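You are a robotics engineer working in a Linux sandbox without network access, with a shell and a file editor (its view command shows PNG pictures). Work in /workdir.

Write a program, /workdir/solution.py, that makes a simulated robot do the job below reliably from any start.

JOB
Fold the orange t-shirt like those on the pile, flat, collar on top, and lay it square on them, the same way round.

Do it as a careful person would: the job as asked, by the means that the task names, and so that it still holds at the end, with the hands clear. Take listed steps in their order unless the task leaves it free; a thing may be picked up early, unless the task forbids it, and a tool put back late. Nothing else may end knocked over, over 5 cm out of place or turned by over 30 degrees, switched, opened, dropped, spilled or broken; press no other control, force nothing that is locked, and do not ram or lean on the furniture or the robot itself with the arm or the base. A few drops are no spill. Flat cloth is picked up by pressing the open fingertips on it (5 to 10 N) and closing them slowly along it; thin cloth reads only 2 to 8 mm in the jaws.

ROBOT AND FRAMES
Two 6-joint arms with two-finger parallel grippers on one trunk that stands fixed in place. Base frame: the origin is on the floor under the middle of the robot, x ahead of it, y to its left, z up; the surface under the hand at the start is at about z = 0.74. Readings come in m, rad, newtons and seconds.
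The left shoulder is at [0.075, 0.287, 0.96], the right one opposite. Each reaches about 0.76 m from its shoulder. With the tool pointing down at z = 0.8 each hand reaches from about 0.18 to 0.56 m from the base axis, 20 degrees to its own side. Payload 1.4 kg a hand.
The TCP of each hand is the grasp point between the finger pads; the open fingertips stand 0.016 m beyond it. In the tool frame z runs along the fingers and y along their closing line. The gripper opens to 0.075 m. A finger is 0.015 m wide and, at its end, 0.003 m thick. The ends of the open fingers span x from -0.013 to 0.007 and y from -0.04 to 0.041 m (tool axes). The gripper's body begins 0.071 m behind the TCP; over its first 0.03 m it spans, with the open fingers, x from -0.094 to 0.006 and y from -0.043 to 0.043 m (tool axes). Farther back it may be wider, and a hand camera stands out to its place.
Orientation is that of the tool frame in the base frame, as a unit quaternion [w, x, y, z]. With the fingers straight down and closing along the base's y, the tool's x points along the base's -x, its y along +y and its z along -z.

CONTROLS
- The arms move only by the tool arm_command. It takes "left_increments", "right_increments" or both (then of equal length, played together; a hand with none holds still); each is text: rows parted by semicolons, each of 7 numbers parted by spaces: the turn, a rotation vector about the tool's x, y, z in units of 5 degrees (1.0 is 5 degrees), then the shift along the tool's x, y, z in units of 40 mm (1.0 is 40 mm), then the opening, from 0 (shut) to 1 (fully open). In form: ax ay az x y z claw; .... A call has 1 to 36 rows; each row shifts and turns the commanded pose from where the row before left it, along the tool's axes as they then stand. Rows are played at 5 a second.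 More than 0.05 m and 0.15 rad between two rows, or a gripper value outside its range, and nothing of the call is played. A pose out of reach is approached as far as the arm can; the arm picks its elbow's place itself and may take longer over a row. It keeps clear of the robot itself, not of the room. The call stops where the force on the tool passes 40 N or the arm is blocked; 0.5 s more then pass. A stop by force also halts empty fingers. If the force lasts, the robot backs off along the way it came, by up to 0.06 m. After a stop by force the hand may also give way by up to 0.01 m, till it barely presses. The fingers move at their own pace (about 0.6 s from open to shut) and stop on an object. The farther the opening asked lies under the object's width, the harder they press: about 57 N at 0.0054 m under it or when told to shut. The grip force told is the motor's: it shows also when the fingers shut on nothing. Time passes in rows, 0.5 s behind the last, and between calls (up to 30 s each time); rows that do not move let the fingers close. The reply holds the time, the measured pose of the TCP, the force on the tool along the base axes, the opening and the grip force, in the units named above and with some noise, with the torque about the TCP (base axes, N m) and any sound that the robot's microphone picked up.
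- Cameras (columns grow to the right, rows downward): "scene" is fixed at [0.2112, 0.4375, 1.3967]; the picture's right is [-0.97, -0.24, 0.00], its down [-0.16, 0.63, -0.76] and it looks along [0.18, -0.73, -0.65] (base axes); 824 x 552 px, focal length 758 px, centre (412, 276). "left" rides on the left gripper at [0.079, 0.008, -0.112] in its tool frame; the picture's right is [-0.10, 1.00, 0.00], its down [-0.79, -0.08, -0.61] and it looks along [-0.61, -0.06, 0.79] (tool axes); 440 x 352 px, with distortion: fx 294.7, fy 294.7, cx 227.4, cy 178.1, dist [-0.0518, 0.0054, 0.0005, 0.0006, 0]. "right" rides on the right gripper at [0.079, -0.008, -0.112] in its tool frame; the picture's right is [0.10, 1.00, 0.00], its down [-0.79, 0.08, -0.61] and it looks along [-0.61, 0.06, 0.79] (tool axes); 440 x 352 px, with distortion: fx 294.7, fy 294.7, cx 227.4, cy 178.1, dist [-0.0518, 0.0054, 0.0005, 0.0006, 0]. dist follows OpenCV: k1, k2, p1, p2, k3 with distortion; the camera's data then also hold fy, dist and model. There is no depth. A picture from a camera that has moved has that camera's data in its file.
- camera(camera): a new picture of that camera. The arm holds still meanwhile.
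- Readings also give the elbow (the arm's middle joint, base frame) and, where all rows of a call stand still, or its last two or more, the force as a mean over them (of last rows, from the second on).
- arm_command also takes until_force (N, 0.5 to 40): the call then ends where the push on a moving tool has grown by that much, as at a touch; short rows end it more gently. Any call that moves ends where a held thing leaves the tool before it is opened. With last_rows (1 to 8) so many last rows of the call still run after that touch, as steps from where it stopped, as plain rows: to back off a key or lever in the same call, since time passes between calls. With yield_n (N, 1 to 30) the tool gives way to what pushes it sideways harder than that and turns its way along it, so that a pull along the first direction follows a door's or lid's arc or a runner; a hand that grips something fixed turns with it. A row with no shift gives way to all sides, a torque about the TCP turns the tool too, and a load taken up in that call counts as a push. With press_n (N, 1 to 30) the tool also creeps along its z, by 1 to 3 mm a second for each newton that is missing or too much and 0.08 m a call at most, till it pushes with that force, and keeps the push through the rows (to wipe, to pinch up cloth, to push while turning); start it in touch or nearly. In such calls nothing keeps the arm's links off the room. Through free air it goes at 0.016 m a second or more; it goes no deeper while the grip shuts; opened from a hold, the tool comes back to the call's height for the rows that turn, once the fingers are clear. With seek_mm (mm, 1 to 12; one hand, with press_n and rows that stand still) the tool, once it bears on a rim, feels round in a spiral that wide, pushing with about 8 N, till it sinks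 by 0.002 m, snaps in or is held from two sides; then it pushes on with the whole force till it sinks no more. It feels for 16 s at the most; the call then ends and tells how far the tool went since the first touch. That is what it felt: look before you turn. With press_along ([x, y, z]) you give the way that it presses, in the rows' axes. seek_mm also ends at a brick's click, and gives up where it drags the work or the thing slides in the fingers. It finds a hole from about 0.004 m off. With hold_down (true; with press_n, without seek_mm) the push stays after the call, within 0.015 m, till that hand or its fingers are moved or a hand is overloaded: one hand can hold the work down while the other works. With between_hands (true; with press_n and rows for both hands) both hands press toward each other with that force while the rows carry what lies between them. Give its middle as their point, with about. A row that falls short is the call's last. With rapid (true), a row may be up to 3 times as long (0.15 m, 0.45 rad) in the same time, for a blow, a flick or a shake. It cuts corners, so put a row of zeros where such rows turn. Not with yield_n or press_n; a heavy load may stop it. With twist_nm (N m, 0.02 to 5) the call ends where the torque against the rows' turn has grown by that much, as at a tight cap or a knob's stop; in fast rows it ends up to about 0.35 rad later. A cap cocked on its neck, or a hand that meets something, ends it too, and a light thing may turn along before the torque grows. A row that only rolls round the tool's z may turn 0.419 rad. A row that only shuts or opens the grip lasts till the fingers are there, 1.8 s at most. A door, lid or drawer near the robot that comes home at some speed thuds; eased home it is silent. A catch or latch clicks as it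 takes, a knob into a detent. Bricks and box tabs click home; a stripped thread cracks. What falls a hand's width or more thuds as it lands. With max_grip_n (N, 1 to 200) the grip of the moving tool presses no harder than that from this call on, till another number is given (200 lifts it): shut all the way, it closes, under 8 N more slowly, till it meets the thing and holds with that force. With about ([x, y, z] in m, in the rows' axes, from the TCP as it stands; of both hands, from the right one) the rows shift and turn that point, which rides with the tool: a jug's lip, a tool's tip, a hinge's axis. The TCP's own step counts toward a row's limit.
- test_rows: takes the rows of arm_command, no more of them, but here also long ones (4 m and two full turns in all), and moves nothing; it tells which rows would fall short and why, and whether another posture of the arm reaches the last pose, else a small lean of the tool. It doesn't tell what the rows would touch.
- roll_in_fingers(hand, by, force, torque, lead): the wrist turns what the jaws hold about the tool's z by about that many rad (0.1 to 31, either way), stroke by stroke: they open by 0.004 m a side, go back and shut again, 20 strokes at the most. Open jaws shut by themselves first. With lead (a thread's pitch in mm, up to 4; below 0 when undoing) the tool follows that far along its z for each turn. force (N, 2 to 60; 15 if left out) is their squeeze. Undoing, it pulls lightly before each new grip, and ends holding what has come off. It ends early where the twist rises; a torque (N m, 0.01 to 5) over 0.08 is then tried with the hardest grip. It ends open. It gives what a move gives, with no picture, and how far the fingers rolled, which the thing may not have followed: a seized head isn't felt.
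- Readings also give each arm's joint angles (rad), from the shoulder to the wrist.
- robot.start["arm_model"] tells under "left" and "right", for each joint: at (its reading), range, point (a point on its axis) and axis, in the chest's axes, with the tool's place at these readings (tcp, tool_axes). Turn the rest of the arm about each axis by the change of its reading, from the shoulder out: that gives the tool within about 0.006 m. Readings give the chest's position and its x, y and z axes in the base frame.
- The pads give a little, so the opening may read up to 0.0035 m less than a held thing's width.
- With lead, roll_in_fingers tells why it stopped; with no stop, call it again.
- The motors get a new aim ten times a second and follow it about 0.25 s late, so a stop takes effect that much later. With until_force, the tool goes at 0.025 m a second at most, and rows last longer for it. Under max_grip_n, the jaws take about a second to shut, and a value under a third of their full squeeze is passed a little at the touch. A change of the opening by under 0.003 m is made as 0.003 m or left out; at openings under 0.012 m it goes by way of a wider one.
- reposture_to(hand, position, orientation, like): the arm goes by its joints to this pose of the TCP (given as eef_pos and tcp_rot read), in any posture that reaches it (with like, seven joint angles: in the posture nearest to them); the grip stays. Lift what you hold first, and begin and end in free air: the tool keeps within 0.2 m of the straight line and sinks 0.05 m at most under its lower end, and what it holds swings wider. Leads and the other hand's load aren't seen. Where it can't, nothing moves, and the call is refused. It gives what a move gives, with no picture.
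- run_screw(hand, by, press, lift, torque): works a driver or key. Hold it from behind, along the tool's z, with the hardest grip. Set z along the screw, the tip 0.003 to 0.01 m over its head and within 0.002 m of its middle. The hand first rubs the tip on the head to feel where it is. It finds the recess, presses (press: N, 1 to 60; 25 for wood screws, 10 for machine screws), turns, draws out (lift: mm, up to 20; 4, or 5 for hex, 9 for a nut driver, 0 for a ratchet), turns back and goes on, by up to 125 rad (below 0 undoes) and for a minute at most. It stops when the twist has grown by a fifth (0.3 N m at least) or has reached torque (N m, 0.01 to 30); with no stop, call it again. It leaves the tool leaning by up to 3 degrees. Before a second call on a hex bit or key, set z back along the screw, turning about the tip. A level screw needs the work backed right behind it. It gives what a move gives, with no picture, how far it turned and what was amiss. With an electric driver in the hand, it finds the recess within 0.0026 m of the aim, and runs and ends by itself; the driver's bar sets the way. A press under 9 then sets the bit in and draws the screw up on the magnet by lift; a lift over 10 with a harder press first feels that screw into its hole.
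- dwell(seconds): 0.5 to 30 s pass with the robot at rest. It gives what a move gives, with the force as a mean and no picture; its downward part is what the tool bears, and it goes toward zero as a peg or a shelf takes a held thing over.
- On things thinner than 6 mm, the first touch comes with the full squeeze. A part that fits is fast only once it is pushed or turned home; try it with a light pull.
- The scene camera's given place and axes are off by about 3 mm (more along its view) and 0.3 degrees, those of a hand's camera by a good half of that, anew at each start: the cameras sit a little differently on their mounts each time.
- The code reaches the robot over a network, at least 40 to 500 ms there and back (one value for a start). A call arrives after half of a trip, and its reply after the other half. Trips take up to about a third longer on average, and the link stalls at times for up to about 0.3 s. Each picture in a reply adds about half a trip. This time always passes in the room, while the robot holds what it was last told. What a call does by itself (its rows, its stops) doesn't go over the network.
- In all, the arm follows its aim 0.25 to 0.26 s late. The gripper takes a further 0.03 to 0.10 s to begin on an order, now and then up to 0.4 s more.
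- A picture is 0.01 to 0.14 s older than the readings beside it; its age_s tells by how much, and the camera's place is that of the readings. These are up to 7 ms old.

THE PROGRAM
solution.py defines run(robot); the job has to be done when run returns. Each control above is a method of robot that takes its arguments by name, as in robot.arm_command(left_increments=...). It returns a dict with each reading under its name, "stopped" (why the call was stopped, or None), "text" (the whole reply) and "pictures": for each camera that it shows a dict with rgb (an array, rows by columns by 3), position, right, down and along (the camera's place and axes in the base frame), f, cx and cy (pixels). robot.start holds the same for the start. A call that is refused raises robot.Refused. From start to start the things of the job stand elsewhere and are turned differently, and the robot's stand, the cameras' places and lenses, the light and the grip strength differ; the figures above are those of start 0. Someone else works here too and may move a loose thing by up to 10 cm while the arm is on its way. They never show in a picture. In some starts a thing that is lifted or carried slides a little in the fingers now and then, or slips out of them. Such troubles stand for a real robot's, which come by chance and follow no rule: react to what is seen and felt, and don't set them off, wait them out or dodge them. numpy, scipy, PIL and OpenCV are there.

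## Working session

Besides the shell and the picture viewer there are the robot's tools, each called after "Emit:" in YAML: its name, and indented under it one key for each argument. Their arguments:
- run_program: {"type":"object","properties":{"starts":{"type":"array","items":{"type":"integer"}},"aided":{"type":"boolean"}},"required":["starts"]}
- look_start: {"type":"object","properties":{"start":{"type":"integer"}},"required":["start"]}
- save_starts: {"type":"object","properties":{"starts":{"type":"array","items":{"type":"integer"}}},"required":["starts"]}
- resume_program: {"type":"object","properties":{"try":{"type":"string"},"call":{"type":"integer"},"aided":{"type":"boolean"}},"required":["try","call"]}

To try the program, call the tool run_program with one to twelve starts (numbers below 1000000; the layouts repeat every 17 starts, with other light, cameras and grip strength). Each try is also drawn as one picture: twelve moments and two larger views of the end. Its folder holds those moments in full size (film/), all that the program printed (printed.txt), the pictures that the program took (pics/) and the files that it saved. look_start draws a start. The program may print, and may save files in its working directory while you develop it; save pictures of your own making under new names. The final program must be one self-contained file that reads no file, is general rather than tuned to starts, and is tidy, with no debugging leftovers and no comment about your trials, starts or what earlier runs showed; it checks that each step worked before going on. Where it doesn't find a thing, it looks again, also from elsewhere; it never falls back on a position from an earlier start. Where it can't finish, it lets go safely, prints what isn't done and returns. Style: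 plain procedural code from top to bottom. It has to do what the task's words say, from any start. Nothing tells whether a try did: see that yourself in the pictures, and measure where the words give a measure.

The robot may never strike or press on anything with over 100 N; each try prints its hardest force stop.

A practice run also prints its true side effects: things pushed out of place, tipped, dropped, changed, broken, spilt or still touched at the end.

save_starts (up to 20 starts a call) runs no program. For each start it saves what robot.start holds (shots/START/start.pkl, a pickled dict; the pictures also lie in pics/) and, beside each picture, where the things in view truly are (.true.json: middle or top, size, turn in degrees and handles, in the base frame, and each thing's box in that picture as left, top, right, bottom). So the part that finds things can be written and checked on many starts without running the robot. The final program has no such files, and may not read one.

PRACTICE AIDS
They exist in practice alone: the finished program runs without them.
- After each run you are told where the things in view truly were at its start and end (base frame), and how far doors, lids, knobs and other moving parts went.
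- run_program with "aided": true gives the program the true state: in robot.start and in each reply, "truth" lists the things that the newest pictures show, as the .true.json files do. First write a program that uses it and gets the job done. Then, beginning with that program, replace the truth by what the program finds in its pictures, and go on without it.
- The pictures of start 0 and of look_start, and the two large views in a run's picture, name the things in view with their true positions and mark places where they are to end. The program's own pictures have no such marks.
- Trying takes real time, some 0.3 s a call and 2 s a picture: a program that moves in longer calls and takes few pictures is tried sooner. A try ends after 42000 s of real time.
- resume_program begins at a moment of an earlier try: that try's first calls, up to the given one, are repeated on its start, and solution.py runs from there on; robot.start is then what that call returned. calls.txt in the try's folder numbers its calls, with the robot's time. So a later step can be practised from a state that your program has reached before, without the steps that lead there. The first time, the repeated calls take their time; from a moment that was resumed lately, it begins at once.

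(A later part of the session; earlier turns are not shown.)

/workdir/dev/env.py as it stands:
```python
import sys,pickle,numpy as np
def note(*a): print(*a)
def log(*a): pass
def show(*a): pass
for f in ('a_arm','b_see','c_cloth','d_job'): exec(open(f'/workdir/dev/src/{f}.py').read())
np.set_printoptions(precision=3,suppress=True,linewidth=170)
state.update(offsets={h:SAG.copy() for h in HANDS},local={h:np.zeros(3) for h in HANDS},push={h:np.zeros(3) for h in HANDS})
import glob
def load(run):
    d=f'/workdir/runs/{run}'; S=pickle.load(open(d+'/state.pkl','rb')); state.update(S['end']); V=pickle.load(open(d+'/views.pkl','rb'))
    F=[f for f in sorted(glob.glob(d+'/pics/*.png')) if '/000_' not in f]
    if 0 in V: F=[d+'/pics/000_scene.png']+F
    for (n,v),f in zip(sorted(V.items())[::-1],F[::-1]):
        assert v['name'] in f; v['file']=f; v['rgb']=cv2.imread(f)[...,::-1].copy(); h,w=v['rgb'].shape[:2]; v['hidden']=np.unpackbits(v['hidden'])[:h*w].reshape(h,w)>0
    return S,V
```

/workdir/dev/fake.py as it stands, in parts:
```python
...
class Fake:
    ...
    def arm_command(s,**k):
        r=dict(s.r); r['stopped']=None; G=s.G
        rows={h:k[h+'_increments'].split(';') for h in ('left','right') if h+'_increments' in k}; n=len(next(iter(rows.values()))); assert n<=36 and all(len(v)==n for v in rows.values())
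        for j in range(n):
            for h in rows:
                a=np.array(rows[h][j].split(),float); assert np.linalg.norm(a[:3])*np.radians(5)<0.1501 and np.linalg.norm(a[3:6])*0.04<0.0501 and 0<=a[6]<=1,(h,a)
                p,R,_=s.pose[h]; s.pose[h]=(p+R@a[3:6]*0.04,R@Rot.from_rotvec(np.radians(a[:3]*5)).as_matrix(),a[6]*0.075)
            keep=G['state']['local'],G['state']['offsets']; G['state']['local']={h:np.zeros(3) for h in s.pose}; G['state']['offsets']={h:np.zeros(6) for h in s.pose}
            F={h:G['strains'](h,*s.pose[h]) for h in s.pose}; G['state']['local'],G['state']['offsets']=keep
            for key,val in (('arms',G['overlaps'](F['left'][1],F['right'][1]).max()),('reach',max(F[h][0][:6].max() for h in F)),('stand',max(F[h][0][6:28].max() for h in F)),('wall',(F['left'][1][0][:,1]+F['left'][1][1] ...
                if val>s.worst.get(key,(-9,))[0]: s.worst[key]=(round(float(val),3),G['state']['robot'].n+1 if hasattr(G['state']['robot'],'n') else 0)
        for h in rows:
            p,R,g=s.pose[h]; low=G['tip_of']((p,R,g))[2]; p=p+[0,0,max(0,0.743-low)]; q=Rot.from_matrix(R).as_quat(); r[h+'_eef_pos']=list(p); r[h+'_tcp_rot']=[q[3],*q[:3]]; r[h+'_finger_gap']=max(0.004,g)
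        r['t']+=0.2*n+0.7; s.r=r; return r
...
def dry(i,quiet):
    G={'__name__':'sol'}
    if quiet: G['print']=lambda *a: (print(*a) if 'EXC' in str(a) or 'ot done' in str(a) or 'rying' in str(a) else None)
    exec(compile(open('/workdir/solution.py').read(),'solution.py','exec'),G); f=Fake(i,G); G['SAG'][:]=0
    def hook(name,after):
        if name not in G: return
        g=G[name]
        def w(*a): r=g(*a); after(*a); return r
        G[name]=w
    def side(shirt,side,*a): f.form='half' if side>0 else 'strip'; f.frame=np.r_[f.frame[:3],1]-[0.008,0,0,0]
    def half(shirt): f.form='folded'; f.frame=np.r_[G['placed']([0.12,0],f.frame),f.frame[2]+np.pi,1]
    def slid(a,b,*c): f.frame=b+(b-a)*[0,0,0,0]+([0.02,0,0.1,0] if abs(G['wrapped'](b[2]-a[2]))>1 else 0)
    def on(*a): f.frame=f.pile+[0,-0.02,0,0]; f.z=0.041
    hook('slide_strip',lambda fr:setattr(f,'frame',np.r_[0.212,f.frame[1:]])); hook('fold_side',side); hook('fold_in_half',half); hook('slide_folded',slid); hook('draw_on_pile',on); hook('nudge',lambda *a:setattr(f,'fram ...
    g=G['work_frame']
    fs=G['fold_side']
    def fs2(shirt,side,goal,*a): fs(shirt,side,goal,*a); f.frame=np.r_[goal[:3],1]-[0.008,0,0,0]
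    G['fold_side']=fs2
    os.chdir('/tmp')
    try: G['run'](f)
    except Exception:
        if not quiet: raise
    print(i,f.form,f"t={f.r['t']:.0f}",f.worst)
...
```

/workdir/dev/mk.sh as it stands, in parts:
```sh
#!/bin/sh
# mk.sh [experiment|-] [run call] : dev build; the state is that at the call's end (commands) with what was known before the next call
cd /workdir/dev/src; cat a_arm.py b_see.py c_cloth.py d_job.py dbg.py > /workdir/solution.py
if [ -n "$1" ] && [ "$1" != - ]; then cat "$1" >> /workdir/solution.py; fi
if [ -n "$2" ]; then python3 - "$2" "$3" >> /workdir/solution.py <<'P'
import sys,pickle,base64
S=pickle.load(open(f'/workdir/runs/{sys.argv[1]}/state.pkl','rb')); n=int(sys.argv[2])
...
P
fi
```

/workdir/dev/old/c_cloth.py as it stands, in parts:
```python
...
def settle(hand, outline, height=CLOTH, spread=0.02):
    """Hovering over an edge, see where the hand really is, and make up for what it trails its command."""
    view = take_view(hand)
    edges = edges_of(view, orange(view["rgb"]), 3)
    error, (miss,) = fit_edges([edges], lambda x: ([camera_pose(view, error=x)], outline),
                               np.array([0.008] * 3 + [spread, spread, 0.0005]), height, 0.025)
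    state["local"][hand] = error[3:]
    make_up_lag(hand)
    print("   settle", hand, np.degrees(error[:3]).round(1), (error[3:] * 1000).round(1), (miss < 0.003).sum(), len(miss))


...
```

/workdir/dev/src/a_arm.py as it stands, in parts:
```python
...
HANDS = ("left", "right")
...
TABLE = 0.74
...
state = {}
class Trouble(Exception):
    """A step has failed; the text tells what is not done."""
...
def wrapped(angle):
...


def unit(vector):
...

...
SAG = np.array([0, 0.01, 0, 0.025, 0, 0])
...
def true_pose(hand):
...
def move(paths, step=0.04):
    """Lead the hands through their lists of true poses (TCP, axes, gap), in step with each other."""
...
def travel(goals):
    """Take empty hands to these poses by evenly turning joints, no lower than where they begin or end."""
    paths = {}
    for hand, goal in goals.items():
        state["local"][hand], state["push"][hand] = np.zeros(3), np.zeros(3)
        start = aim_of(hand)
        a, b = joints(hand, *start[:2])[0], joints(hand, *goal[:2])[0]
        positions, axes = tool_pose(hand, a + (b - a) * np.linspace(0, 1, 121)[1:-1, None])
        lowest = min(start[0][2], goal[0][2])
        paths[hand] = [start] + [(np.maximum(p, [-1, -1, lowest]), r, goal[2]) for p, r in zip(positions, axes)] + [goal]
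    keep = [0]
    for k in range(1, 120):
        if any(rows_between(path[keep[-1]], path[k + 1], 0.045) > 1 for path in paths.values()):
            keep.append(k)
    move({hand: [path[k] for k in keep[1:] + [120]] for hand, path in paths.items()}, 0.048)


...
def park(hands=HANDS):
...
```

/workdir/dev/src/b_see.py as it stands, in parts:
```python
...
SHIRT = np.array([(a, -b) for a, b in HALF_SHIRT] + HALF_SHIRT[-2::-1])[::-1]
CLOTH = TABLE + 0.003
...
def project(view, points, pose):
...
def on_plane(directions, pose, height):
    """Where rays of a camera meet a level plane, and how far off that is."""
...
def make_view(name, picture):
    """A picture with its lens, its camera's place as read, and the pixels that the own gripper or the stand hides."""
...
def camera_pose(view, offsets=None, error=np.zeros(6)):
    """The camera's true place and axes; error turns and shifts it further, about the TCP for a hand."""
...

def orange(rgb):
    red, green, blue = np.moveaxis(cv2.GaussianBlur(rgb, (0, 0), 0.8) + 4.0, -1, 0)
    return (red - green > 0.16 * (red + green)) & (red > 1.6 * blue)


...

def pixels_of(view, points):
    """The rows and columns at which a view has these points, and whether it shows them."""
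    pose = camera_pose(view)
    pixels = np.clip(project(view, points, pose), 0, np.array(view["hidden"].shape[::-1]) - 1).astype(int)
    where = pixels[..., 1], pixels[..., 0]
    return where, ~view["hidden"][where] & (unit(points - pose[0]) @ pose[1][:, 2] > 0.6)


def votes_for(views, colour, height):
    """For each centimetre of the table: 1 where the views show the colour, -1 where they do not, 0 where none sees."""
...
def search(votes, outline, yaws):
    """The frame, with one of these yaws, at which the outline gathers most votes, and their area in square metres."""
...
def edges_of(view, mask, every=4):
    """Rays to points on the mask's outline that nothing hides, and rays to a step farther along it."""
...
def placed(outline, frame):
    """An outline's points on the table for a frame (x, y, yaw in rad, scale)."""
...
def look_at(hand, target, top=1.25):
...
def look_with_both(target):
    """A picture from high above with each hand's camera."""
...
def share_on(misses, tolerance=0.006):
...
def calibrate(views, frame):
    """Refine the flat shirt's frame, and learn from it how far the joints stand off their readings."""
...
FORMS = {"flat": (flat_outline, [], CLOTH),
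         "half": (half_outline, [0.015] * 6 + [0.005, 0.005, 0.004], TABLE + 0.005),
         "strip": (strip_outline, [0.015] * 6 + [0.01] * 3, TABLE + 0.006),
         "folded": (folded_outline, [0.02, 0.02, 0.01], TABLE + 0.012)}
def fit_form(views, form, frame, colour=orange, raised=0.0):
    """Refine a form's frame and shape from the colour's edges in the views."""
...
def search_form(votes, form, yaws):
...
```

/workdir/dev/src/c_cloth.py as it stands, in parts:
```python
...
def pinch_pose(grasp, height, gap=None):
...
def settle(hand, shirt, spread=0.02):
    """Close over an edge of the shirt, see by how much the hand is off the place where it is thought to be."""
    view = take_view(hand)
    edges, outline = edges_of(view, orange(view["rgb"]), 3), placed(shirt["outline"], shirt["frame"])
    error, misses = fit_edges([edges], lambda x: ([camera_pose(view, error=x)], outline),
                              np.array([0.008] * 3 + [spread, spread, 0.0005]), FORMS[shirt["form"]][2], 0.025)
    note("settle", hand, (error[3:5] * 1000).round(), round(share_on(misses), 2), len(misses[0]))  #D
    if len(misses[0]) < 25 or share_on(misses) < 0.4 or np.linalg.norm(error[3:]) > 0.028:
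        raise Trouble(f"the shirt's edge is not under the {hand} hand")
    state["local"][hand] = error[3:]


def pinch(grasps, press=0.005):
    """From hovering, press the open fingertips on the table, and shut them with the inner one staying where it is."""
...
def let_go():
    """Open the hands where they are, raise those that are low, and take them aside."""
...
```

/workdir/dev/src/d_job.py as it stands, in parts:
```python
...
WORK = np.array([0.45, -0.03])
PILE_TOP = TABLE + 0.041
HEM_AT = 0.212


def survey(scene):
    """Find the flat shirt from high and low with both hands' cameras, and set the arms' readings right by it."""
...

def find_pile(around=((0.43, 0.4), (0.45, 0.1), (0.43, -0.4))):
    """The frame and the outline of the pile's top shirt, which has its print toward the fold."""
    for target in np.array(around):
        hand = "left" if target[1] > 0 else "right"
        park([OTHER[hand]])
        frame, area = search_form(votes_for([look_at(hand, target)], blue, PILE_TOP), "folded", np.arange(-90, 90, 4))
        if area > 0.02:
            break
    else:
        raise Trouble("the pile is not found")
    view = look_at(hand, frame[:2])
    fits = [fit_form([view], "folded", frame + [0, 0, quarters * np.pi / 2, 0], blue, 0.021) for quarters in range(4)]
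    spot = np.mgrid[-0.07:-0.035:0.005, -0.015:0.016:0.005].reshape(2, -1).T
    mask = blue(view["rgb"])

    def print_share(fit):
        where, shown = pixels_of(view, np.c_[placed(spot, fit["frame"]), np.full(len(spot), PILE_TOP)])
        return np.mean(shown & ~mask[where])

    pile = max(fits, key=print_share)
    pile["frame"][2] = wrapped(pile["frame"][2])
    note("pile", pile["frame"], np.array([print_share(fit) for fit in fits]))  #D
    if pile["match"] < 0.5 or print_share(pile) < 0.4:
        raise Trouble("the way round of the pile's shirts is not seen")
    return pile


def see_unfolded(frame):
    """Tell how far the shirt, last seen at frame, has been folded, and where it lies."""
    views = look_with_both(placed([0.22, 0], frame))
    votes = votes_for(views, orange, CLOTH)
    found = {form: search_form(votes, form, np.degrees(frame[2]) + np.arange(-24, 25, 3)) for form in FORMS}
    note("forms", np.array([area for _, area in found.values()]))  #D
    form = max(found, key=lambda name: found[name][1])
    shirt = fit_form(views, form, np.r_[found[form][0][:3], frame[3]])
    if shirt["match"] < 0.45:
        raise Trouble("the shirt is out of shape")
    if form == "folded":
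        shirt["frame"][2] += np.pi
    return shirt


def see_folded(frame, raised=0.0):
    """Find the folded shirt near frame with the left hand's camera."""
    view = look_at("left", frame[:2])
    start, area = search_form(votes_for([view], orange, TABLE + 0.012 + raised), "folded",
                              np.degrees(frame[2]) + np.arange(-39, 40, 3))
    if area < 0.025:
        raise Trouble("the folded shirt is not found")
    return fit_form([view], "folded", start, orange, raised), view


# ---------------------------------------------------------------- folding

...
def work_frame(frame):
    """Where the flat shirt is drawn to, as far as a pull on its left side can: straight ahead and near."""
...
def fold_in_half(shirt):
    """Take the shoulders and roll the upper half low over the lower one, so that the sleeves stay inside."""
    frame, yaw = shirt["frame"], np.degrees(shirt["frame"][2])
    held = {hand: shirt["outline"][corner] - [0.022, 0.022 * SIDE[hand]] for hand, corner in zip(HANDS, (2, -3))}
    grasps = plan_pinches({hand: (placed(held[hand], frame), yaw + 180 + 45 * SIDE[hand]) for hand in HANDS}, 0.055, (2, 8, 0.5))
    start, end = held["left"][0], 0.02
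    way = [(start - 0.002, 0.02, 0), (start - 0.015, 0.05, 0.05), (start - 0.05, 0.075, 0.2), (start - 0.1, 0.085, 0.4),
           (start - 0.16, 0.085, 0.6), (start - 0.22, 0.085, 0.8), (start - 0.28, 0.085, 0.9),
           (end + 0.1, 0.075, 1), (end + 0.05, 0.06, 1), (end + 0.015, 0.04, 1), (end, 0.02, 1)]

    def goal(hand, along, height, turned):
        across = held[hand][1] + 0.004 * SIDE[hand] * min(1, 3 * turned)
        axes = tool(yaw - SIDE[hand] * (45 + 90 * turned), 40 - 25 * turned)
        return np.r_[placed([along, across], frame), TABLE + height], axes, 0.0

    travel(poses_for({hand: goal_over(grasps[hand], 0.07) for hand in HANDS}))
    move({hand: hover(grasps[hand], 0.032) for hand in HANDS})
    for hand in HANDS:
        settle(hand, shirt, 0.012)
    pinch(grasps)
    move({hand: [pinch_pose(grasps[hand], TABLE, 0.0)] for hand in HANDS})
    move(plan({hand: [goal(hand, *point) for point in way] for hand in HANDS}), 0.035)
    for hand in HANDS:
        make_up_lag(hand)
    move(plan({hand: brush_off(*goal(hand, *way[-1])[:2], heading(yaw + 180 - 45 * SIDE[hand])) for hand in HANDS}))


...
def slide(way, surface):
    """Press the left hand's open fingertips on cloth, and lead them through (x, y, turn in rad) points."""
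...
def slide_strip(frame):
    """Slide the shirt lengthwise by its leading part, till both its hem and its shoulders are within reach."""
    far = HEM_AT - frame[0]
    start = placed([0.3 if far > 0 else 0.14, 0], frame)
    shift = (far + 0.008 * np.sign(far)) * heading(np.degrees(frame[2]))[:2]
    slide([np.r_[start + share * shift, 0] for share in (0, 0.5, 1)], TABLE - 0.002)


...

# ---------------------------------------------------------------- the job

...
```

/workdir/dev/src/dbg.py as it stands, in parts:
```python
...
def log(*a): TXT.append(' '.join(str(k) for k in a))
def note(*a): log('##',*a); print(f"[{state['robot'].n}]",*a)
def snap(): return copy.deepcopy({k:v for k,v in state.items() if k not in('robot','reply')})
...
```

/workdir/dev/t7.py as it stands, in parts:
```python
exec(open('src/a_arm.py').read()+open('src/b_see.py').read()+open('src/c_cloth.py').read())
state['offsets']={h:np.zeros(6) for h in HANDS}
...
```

View /tmp/m.png

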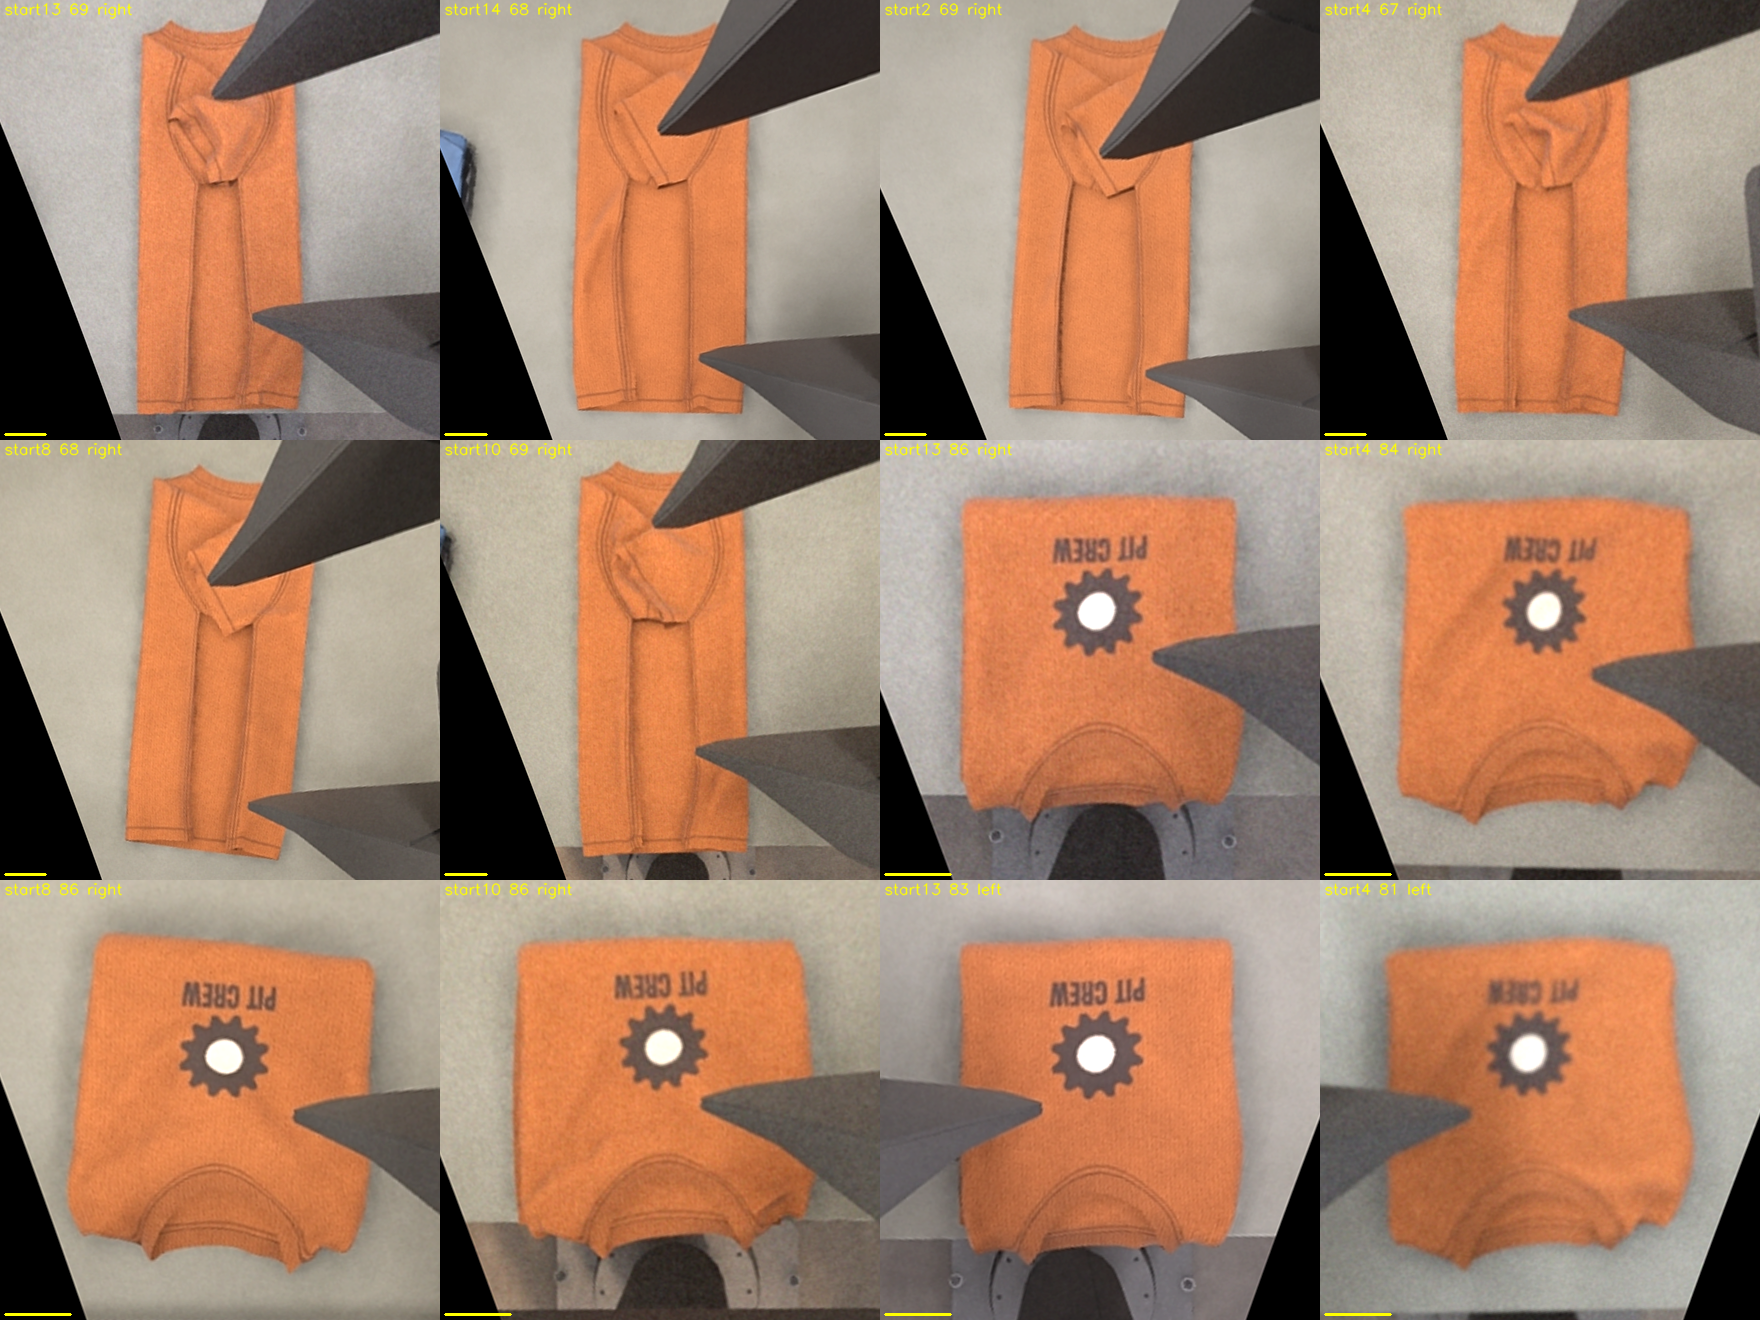

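View /tmp/m2.png

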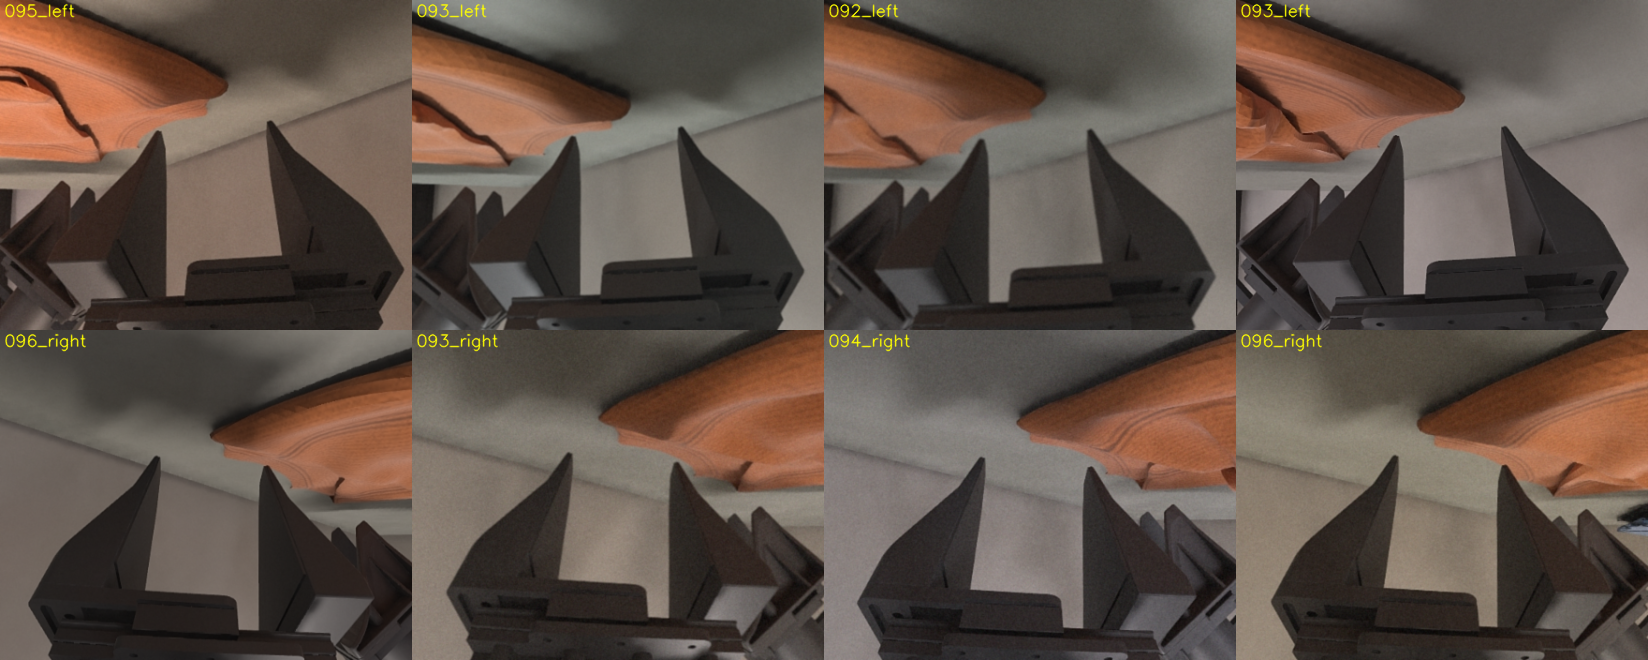

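```bash
cd /workdir/dev; for s in 13 4 8 10; do echo == $s; grep -E "pinch<fold_in_half.* n=9|\] fold_in_half" ../runs/030_start$s/log.txt | tail -8 | cut -d' ' -f1,5-; done | cut -c1-130; grep -h "pinch<fold_side.* n=9" ../runs/030_start{13,14,2}/log.txt | cut -d' ' -f1,6- ; cat > t15.py <<'E'
from env import *
ims=[]
for run,n in (('030_start2',74),('030_start4',72),('030_start8',73),('030_start14',74)):
    S,V=load(run); v=V[n]; im=v['rgb'].copy(); m=orange(im); cv2.drawContours(im,cv2.findContours(m.astype('u1'),cv2.RETR_LIST,cv2.CHAIN_APPROX_NONE)[0],-1,(0,255,0),1)
    sh=S[n][0]['shirt']; O=placed(sh['outline'],sh['frame']); O=np.vstack([np.linspace(a,b,30) for a,b in zip(O,np.roll(O,-1,0))]); O=O[O[:,0]>0.58]
    for p in project(v,np.c_[O,np.full(len(O),0.746)],camera_pose(v)): cv2.circle(im,tuple(np.clip(p,-99,999).astype(int).tolist()),1,(0,255,255))
    ims.append(im[...,::-1]); print(v['rgb'][230,220],v['rgb'][40,30],v['rgb'][100,30])
cv2.imwrite('/tmp/m.png',np.hstack(ims))
E
python3 t15.py
```

```text
== 13
[77] n=9 l tip=[0.671 0.066 0.746] err=[11. -1.  8.] F=[ 5. -0.  3.] gap=0.004 gf=8
[77] n=9 r tip=[ 0.675 -0.074  0.744] err=[9. 2. 7.] F=[6. 0. 3.] gap=0.003 gf=44
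[78] n=1 l tip=[0.669 0.067 0.747] err=[ 9. -2.  3.] F=[ 6. -1. -0.] gap=0.004 gf=9
[78] n=1 r tip=[ 0.67  -0.075  0.745] err=[7. 3. 3.] F=[5. 1. 1.] gap=0.003 gf=45
[79] n=23 l tip=[0.235 0.07  0.764] err=[3. 1. 2.] F=[1. 0. 1.] gap=0.0035 gf=7
[79] n=23 r tip=[ 0.242 -0.089  0.761] err=[4. 2. 1.] F=[-2. -0.  1.] gap=0.0027 gf=43
[80] n=6 l tip=[0.207 0.089 0.828] err=[ 3. -5. -1.] F=[ 0. -0. -2.] gap=0.0135 gf=0
[80] n=6 r tip=[ 0.211 -0.114  0.829] err=[ 1.  4. -1.] F=[ 1. -1. -1.] gap=0.0138 gf=0
== 4
[75] n=9 l tip=[0.674 0.088 0.747] err=[ 9. -2.  7.] F=[2. 0. 3.] gap=0.0027 gf=50
[75] n=9 r tip=[ 0.679 -0.064  0.753] err=[10.  2.  8.] F=[4. 0. 4.] gap=0.0025 gf=43
[76] n=1 l tip=[0.669 0.087 0.749] err=[ 7. -2.  4.] F=[ 6. -1. -1.] gap=0.0027 gf=50
[76] n=1 r tip=[ 0.676 -0.063  0.754] err=[8. 2. 4.] F=[6. 1. 1.] gap=0.0025 gf=43
[77] n=22 l tip=[0.241 0.097 0.761] err=[5. 2. 0.] F=[-1.  1.  0.] gap=0.0025 gf=50
[77] n=22 r tip=[ 0.24  -0.071  0.764] err=[-1. -3. -1.] F=[0. 0. 1.] gap=0.0022 gf=41
[78] n=6 l tip=[0.206 0.115 0.829] err=[ 1. -2. -1.] F=[-0.  1. -1.] gap=0.0135 gf=0
[78] n=6 r tip=[ 0.216 -0.087  0.831] err=[ 2.  3. -3.] F=[ 1.  0. -1.] gap=0.0143 gf=0
== 8
[77] n=9 l tip=[0.675 0.058 0.749] err=[11. -4.  9.] F=[5. 0. 4.] gap=0.0034 gf=10
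[77] n=9 r tip=[ 0.652 -0.104  0.738] err=[8. 0. 5.] F=[ 5. -0.  0.] gap=0.003 gf=38
[78] n=1 l tip=[0.671 0.058 0.75 ] err=[ 9. -4.  5.] F=[ 5. -1.  0.] gap=0.0034 gf=10
[78] n=1 r tip=[ 0.645 -0.106  0.739] err=[ 4. -0.  0.] F=[ 7.  2. -0.] gap=0.003 gf=38
[79] n=22 l tip=[0.246 0.103 0.76 ] err=[2. 1. 1.] F=[-1.  0.  1.] gap=0.003 gf=9
[79] n=22 r tip=[ 0.226 -0.078  0.764] err=[ 2. -2.  1.] F=[-1. -1.  0.] gap=0.003 gf=37
[80] n=7 l tip=[0.222 0.123 0.826] err=[ 5. -5. -3.] F=[ 1.  1. -0.] gap=0.0141 gf=0
[80] n=7 r tip=[ 0.197 -0.092  0.83 ] err=[ 3.  5. -2.] F=[ 0. -1. -1.] gap=0.0141 gf=0
== 10
[77] n=9 l tip=[0.66  0.079 0.741] err=[10. -2.  6.] F=[ 6. -1.  3.] gap=0.0026 gf=36
[77] n=9 r tip=[ 0.663 -0.087  0.737] err=[9. 3. 5.] F=[6. 1. 2.] gap=0.0032 gf=52
[78] n=1 l tip=[0.654 0.08  0.742] err=[ 7. -3.  2.] F=[ 6. -2.  1.] gap=0.0026 gf=36
[78] n=1 r tip=[ 0.657 -0.09   0.739] err=[6. 3. 0.] F=[6. 2. 0.] gap=0.0032 gf=52
[79] n=22 l tip=[0.227 0.085 0.762] err=[ 3. -1. -0.] F=[-2.  0.  0.] gap=0.0026 gf=34
[79] n=22 r tip=[ 0.233 -0.111  0.767] err=[3. 0. 1.] F=[-0.  1. -0.] gap=0.0032 gf=53
[80] n=6 l tip=[0.196 0.108 0.829] err=[ 0. -4. -3.] F=[ 0.  1. -2.] gap=0.0144 gf=0
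[80] n=6 r tip=[ 0.204 -0.136  0.832] err=[ 2.  2. -1.] F=[ 0. -0. -2.] gap=0.0144 gf=0
[22] r tip=[0.332 0.081 0.744] err=[-2.  9.  5.] F=[2. 3. 7.] gap=0.0015 gf=50
[27] l tip=[0.706 0.105 0.742] err=[ 8. -1.  8.] F=[-6.  3.  3.] gap=0.0015 gf=50
[44] l tip=[ 0.26  -0.175  0.747] err=[-1. -5.  7.] F=[ 2. -3.  8.] gap=0.0027 gf=50
[49] r tip=[ 0.614 -0.263  0.739] err=[ 2. -2.  9.] F=[-5. -1. 12.] gap=0.0015 gf=50
[22] r tip=[0.19  0.017 0.74 ] err=[-3.  7.  6.] F=[2. 4. 9.] gap=0.0023 gf=59
[27] l tip=[0.528 0.15  0.741] err=[-1.  3.  8.] F=[-5.  3.  8.] gap=0.0018 gf=59
[44] l tip=[ 0.211 -0.161  0.743] err=[-5. -8.  8.] F=[ 2. -4.  9.] gap=0.0023 gf=59
[48] r tip=[ 0.548 -0.261  0.741] err=[-5. -4.  7.] F=[ 3. -2. 12.] gap=0.0016 gf=59
[22] r tip=[0.195 0.122 0.742] err=[-3.  5.  4.] F=[2. 4. 5.] gap=0.0034 gf=16
[27] l tip=[0.536 0.225 0.74 ] err=[-4.  5.  8.] F=[-5.  1.  9.] gap=0.0022 gf=50
[44] l tip=[ 0.185 -0.174  0.746] err=[-3. -5.  6.] F=[ 2. -4.  6.] gap=0.0023 gf=16
[49] r tip=[ 0.532 -0.261  0.74 ] err=[-4. -2.  8.] F=[-4. -2.  9.] gap=0.0027 gf=13
[127 122 114] [83 54 35] [183 125  96]
[119 114 109] [142  87  53] [161 106  79]
[150 138 124] [115  65  36] [172 116  86]
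[115 104  96] [80 76 70] [98 94 87]
```

View /tmp/m.png

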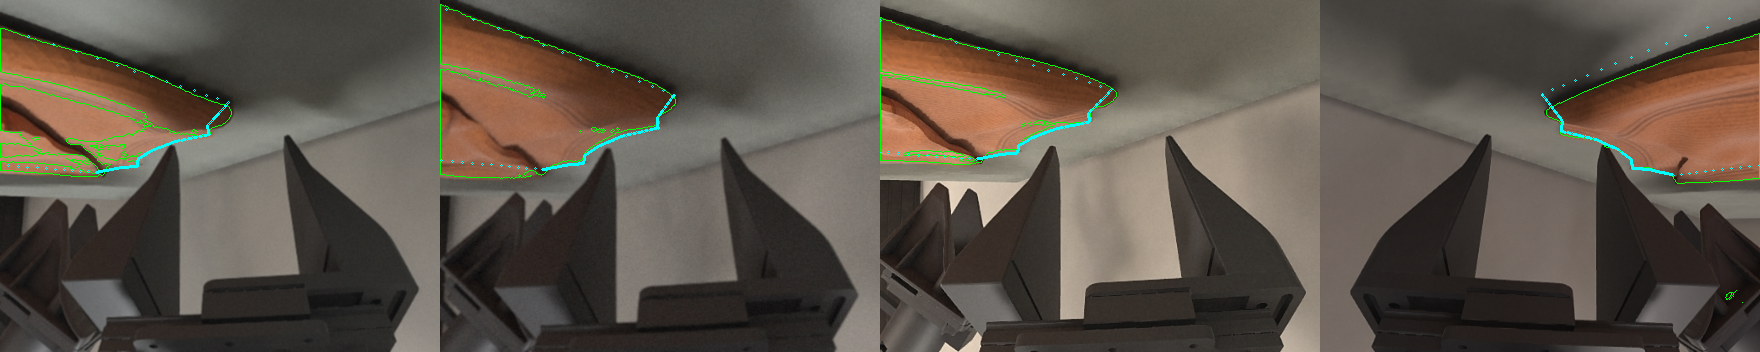

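```bash
cd /workdir/dev; python3 - <<'E'
p='src/b_see.py'; s=open(p).read()
a=s.index('def orange(rgb)'); b=s.index('def pixels_of')
s=s[:a]+'''def balanced(rgb):
    """Red, green and blue of a picture, scaled so that its grey parts are neutral."""
    smooth = cv2.GaussianBlur(rgb, (0, 0), 0.9) + 4.0
    sample = smooth[::4, ::4].reshape(-1, 3)
    sample = np.vstack([sample / sample[:, 1:2], np.ones(3)])
    grey = sample[(np.abs(np.log(sample[:, 0])) < 0.24) & (np.abs(np.log(sample[:, 0] / sample[:, 2])) < 0.45)]
    return np.moveaxis(smooth / np.median(grey, 0), -1, 0)


def orange(rgb):
    red, green, blue_ = balanced(rgb)
    return (red > 1.24 * green) & (red > 1.36 * blue_)


def blue(rgb):
    red, _, blue_ = balanced(rgb)
    return (blue_ > 1.32 * red) & (blue_ > 35)


'''+s[b:]
open(p,'w').write(s)

p='src/c_cloth.py'; s=open(p).read()
s=s.replace('''    edges, outline = edges_of(view, orange(view["rgb"]), 3), placed(shirt["outline"], shirt["frame"])
''','''    edges, height = edges_of(view, orange(view["rgb"]), 3), FORMS[shirt["form"]][2]
    near = np.linalg.norm(on_plane(edges[0], camera_pose(view), height)[0] - true_pose(hand)[0][:2], axis=1) < 0.11
    edges, outline = (edges[0][near], edges[1][near]), placed(shirt["outline"], shirt["frame"])
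''').replace("FORMS[shirt[\"form\"]][2], 0.025)","height, 0.025)")
open(p,'w').write(s)

p='src/d_job.py'; s=open(p).read()
s=s.replace('HEM_AT = 0.212\n','HEM_RANGE = 0.16, 0.225\n')
s=s.replace('''    far = HEM_AT - frame[0]
''','''    far = np.clip(frame[0], HEM_RANGE[0] + 0.02, HEM_RANGE[1] - 0.011) - frame[0]
''')
s=s.replace('''    start, end = held["left"][0], 0.02
''','''    start, end = held["left"][0], 0.046
''').replace('''(start - 0.16, 0.085, 0.6), (start - 0.22, 0.085, 0.8), (start - 0.28, 0.085, 0.9),''','''(start - 0.155, 0.085, 0.6), (start - 0.21, 0.085, 0.8), (start - 0.26, 0.085, 0.9),''')
s=s.replace('''    pinch(grasps)
    move({hand: [pinch_pose(grasps[hand], TABLE, 0.0)] for hand in HANDS})
''','''    pinch(grasps, 0.009)
    move({hand: [pinch_pose(grasps[hand], TABLE, 0.0)] for hand in HANDS})
''')
a=s.index('def find_pile'); b=s.index('    view = look_at(hand, frame[:2])')
s=s[:a]+'''def find_pile(first=(0.43, 0.4)):
    """The frame and the outline of the pile's top shirt, which has its print toward the fold."""
    for target in np.array([first, (0.33, 0.48), (0.52, 0.32), (0.45, 0.1)]):
        view = look_at("left", target)
        frame, area = search_form(votes_for([view], blue, PILE_TOP), "folded", np.arange(-90, 90, 4))
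        if area > 0.02:
            break
    else:
        raise Trouble("the pile is not found")
    if np.linalg.norm(frame[:2] - target) > 0.025:
        target, view = frame[:2], look_at("left", frame[:2])
'''+s[b:].replace('    view = look_at(hand, frame[:2])\n','',1)
s=s.replace('''is not seen")
    return pile
''','''is not seen")
    return pile | {"seen at": target}
''')
s=s.replace('''    views = look_with_both(placed([0.22, 0], frame))
''','''    views = look_with_both(WORK)
''')
a=s.index('def see_folded'); b=s.index('# ---------------------------------------------------------------- folding')
s=s[:a]+'''def see_folded(target, yaw, pile):
    """Find the folded shirt, turned by about yaw, on the table or on the pile."""
    for _ in range(3):
        view = look_at("left", target)
        frame, area = search_form(votes_for([view], orange, TABLE + 0.03), "folded", np.degrees(yaw) + np.arange(-39, 40, 3))
        if area > 0.02 and np.linalg.norm(frame[:2] - target) < 0.1:
            on_pile = np.linalg.norm(frame[:2] - pile["frame"][:2]) < 0.12
            return fit_form([view], "folded", frame, orange, (PILE_TOP - TABLE) * on_pile) | {"on pile": on_pile}
        target = frame[:2] if area > 0.005 else WORK + [0, 0.15]
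    raise Trouble("the folded shirt is not found")


'''+s[b:]
a=s.index('# ---------------------------------------------------------------- the job')
s=s[:a]+'''def nudge(frame, goal):
    """Slide the shirt on the pile."""
    shift = goal[:2] - frame[:2]
    shift = shift + 0.012 * unit(shift) * (np.linalg.norm(shift) > 0.008)
    slide([np.r_[frame[:2] + share * shift, share * 1.2 * wrapped(goal[2] - frame[2])] for share in (0, 0.33, 0.67, 1)],
          PILE_TOP + 0.003)


# ---------------------------------------------------------------- the job

def offset_from(frame, goal):
    """How far a frame lies off a goal: along it, across it, and in degrees."""
    along, across = placed(frame[:2] - goal[:2], np.array([0, 0, -goal[2], 1]))
    return np.array([along, across, np.degrees(wrapped(frame[2] - goal[2]))])


def attempt(step, *arguments):
    """Do a step; if it fails, let go, so that the next look tells what is left to do."""
    try:
        step(*arguments)
    except Trouble as trouble:
        print(f"Trying again: {trouble}.")
        let_go()


def fold(shirt, half_width):
    for _ in range(9):
        state["shirt"] = shirt  #D
        frame = shirt["frame"]
        if shirt["form"] == "flat":
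            attempt(fold_side, shirt, 1, work_frame(frame), half_width)
        elif shirt["form"] == "half":
            attempt(fold_side, shirt, -1, frame, half_width)
        elif not HEM_RANGE[0] < frame[0] < HEM_RANGE[1]:
            attempt(slide_strip, frame)
        else:
            attempt(fold_in_half, shirt)
        shirt = see_unfolded(frame)
        show()  #D
        if shirt["form"] == "folded":
            return shirt
    raise Trouble("the shirt is not folded")


def beside(pile, table_edge):
    """The frame next to the pile from which the shirt is drawn on to it."""
    frame = np.r_[placed([0, -0.255], pile["frame"]), pile["frame"][2:]]
    overhang = table_edge - placed(pile["outline"], frame)[:, 0].min()
    return frame + [max(0.0, overhang - 0.03), 0, 0, 0]


def lay_on_pile(shirt, pile, table_edge):
    shirt["on pile"] = False
    for _ in range(9):
        state["shirt"], state["pile"] = shirt, pile  #D
        goal = pile["frame"] if shirt["on pile"] else beside(pile, table_edge)
        off = np.abs(offset_from(shirt["frame"], goal))
        note("off", shirt["on pile"], offset_from(shirt["frame"], goal))  #D
        target = pile["seen at"]
        if shirt["on pile"]:
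            if (off < [0.011, 0.011, 4]).all():
                return
            attempt(nudge, shirt["frame"], goal)
        elif (off > [0.02, 0.022, 6]).any():
            attempt(slide_folded, shirt["frame"], goal)
            target = goal[:2]
        else:
            before, pile = pile, find_pile(target)
            if np.linalg.norm(pile["frame"][:2] - before["frame"][:2]) > 0.012:
                continue
            attempt(draw_on_pile, shirt, pile)
            target = pile["seen at"]
        shirt = see_folded(target, goal[2], pile)
        show()  #D
    raise Trouble("the shirt does not lie square on the pile")


def job():
    shirt = survey(make_view("scene", state["robot"].start["pictures"]["scene"]))
    table_edge = placed(SHIRT[[0, -1]], shirt["frame"])[:, 0].min() - 0.035
    pile = find_pile()
    half_width = np.clip(pile["outline"][1, 1] + 0.005, 0.1, 0.112)
    park()
    state.update(pile=pile, half_width=half_width, table_edge=table_edge)  #D
    lay_on_pile(fold(shirt, half_width), pile, table_edge)
    park()
'''
open(p,'w').write(s)
p='src/dbg.py'; s=open(p).read()
s=s.replace("def note(*a): log('##',*a); print(f\"[{state['robot'].n}]\",*a)","def note(*a):\n    log('##',*a)\n    if a[0] in ('EXC','!!','off'): print(f\"[{state['robot'].n}]\",*a)")
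open(p,'w').write(s)
p='fake.py'; s=open(p).read()
s=s.replace("np.r_[0.212,f.frame[1:]]","np.r_[np.clip(f.frame[0],0.18,0.214),f.frame[1:]]")
open(p,'w').write(s)
E
sed -i 's/for run,n in/for run,n in/' t15.py; python3 t15.py >/dev/null; cat > t16.py <<'E'
from env import *
for s in (13,14,2,4,8,10):
    S,V=load(f'030_start{s}'); ks=sorted(V); views=[V[k] for k in ks[1:5]]; state['offsets']={h:SAG.copy() for h in HANDS}
    f,_=search(votes_for(views,orange,CLOTH),SHIRT,np.arange(-180,180,4)); f,o,m=calibrate(views+[V[0]],f); print(s,f,[round(share_on([k]),2) for k in m])
E
python3 t16.py; ./mk.sh; python3 fake.py 2>&1 | cut -c1-250
```

```text
13 [ 0.288 -0.083 -0.179  0.993] [0.98, 0.98, 0.99, 0.99, 0.76]
14 [ 0.184 -0.144  0.059  0.997] [0.99, 0.99, 0.98, 0.89, 0.58]
2 [ 0.175 -0.043 -0.001  0.997] [0.99, 0.94, 0.98, 0.86, 0.59]
4 [ 0.247 -0.002  0.026  0.995] [0.99, 0.99, 0.99, 0.99, 0.99]
8 [ 0.195  0.007 -0.099  0.995] [0.98, 0.95, 0.99, 0.98, 0.78]
10 [ 0.277 -0.09  -0.066  0.991] [0.98, 0.98, 0.99, 0.92, 0.88]
0 folded t=210 {'arms': (-0.001, 66), 'reach': (0.025, 84), 'stand': (0.001, 69), 'wall': (-0.148, 6)}
1 folded t=205 {'arms': (-0.001, 64), 'reach': (-0.001, 48), 'stand': (0.005, 67), 'wall': (-0.111, 91)}
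2 folded t=201 {'arms': (-0.001, 66), 'reach': (-0.001, 50), 'stand': (0.009, 69), 'wall': (-0.08, 93)}
3 folded t=206 {'arms': (-0.001, 66), 'reach': (0.003, 42), 'stand': (-0.001, 67), 'wall': (-0.145, 17)}
4 folded t=233 {'arms': (-0.001, 76), 'reach': (0.039, 94), 'stand': (-0.001, 77), 'wall': (0.022, 103)}
5 folded t=207 {'arms': (-0.001, 66), 'reach': (0.014, 84), 'stand': (0.005, 69), 'wall': (-0.131, 93)}
6 folded t=204 {'arms': (-0.001, 66), 'reach': (0.001, 42), 'stand': (-0.001, 67), 'wall': (-0.147, 17)}
7 folded t=206 {'arms': (-0.001, 62), 'reach': (0.02, 80), 'stand': (0.011, 65), 'wall': (-0.077, 89)}
8 folded t=211 {'arms': (-0.001, 66), 'reach': (0.008, 84), 'stand': (0.005, 69), 'wall': (-0.034, 93)}
9 folded t=212 {'arms': (-0.001, 64), 'reach': (0.051, 82), 'stand': (0.005, 67), 'wall': (-0.059, 91)}
10 folded t=241 {'arms': (-0.001, 78), 'reach': (0.001, 42), 'stand': (-0.001, 44), 'wall': (-0.138, 113)}
11 folded t=212 {'arms': (-0.001, 66), 'reach': (0.02, 84), 'stand': (-0.001, 67), 'wall': (-0.085, 93)}
12 folded t=219 {'arms': (-0.001, 66), 'reach': (-0.001, 50), 'stand': (-0.001, 67), 'wall': (-0.03, 101)}
13 folded t=208 {'arms': (-0.001, 66), 'reach': (0.003, 42), 'stand': (-0.001, 67), 'wall': (-0.142, 17)}
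14 folded t=206 {'arms': (-0.001, 66), 'reach': (0.02, 84), 'stand': (-0.001, 67), 'wall': (-0.148, 105)}
15 folded t=209 {'arms': (-0.001, 64), 'reach': (0.024, 82), 'stand': (-0.001, 65), 'wall': (-0.044, 91)}
16 folded t=220 {'arms': (-0.001, 66), 'reach': (0.018, 92), 'stand': (-0.001, 67), 'wall': (-0.148, 6)}
```

View /tmp/m.png

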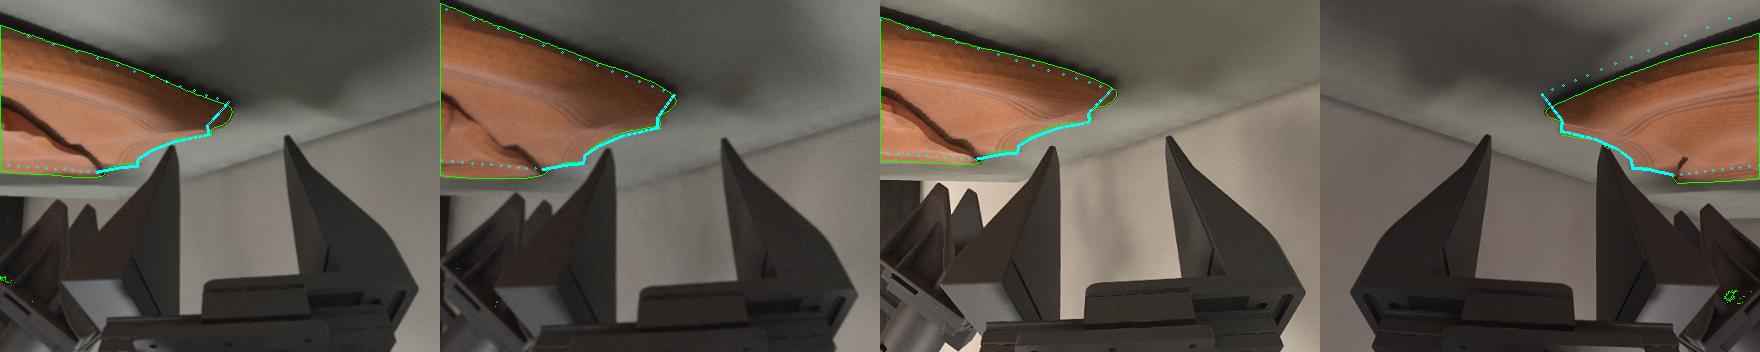

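```bash
cd /workdir/dev; sed -i "s/('reach',max(F\[h\]\[0\]\[:6\].max() for h in F))/*[(f'r{q}',max(F[h][0][q] for h in F)) for q in range(6)]/; s/print(i,f.form,f\"t={f.r\['t'\]:.0f}\",f.worst)/print(i,f.form,f\"t={f.r['t']:.0f}\",{k:v for k,v in f.worst.items() if v[0]>0.003})/" fake.py; python3 fake.py 9 | tail -1; grep -E "^\[(7[6-9]|8[0-3])\]" /tmp/log.txt | cut -c1-120;  python3 fake.py 4 | tail -1; grep -E "^\[(9[3-4]|10[0-5])\]" /tmp/log.txt | cut -c1-120
```

```text
9 folded t=212 {'r3': (0.051, 82), 'stand': (0.005, 67)}
[76] slide<slide_folded<w t=150.7 w=5 n=4 l tip=[ 0.292 -0.006  0.743] err=[ 0. -0.  0.] F=[0. 0. 0.] gap=0.075 gf=0
[77] slide<slide_folded<w t=157.8 w=5 n=32 l tip=[0.599 0.196 0.743] err=[ 0. -0.  0.] F=[0. 0. 0.] gap=0.075 gf=0
[78] slide<slide_folded<w t=159.3 w=5 n=4 l tip=[0.598 0.196 0.851] err=[ 0. -0. -0.] F=[0. 0. 0.] gap=0.075 gf=0
[79] travel<look_at<see_folded t=166.0 w=5 n=30 l tip=[0.504 0.218 1.09 ] err=[ 0. -0. -0.] F=[0. 0. 0.] gap=0.075 gf=0
[80] look_at<see_folded<lay_on_pile camera {'camera': 'left'} w=5
[81] show<lay_on_pile camera {'camera': 'scene'} w=5
[82] travel<look_at<find_pile t=172.7 w=5 n=30 l tip=[0.459 0.359 1.091] err=[ 0. -0. -0.] F=[0. 0. 0.] gap=0.075 gf=0
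[83] look_at<find_pile<lay_on_pile camera {'camera': 'left'} w=5
4 folded t=233 {'r3': (0.039, 94), 'wall': (0.022, 103)}
[93] show<lay_on_pile camera {'camera': 'scene'} w=5
[94] travel<look_at<find_pile t=195.8 w=6 n=30 l tip=[0.429 0.451 1.09 ] err=[ 0.  0. -0.] F=[ 0.  0. -0.] gap=0.075 gf=
[100] draw_on_pile<w<attempt t=208.5 w=6 n=16 l tip=[0.442 0.587 0.857] err=[-0.  0. -0.] F=[ 0.  0. -0.] gap=0.004 gf=0
[101] show<draw_on_pile<w camera {'camera': 'scene'} w=6
[102] draw_on_pile<w<attempt t=210.0 w=6 n=4 l tip=[0.441 0.615 0.802] err=[-0.  0. -0.] F=[ 0.  0. -0.] gap=0.004 gf=0
[103] draw_on_pile<w<attempt t=211.7 w=6 n=5 l tip=[0.44  0.636 0.883] err=[-0.  0. -0.] F=[ 0.  0. -0.] gap=0.045 gf=0
[104] travel<look_at<see_folded t=215.2 w=6 n=14 l tip=[0.429 0.451 1.09 ] err=[ 0.  0. -0.] F=[ 0.  0. -0.] gap=0.075 g
[105] look_at<see_folded<lay_on_pile camera {'camera': 'left'} w=6
```

```bash
cd /workdir/dev; sed -i 's/lowest = min(start\[0\]\[2\], goal\[0\]\[2\])/lowest = min(start[0][2], goal[0][2], 0.9)/; s/no lower than where they begin or end\./keeping them off the table./' src/a_arm.py; ./mk.sh; python3 fake.py 9 4 0 7 2 16 13
```

```text
9 folded t=212 {'stand': (0.005, 67)}
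4 folded t=233 {'wall': (0.022, 103)}
0 folded t=210 {}
7 folded t=206 {'stand': (0.011, 65)}
2 folded t=201 {'stand': (0.009, 69)}
16 folded t=220 {}
13 folded t=208 {}
```

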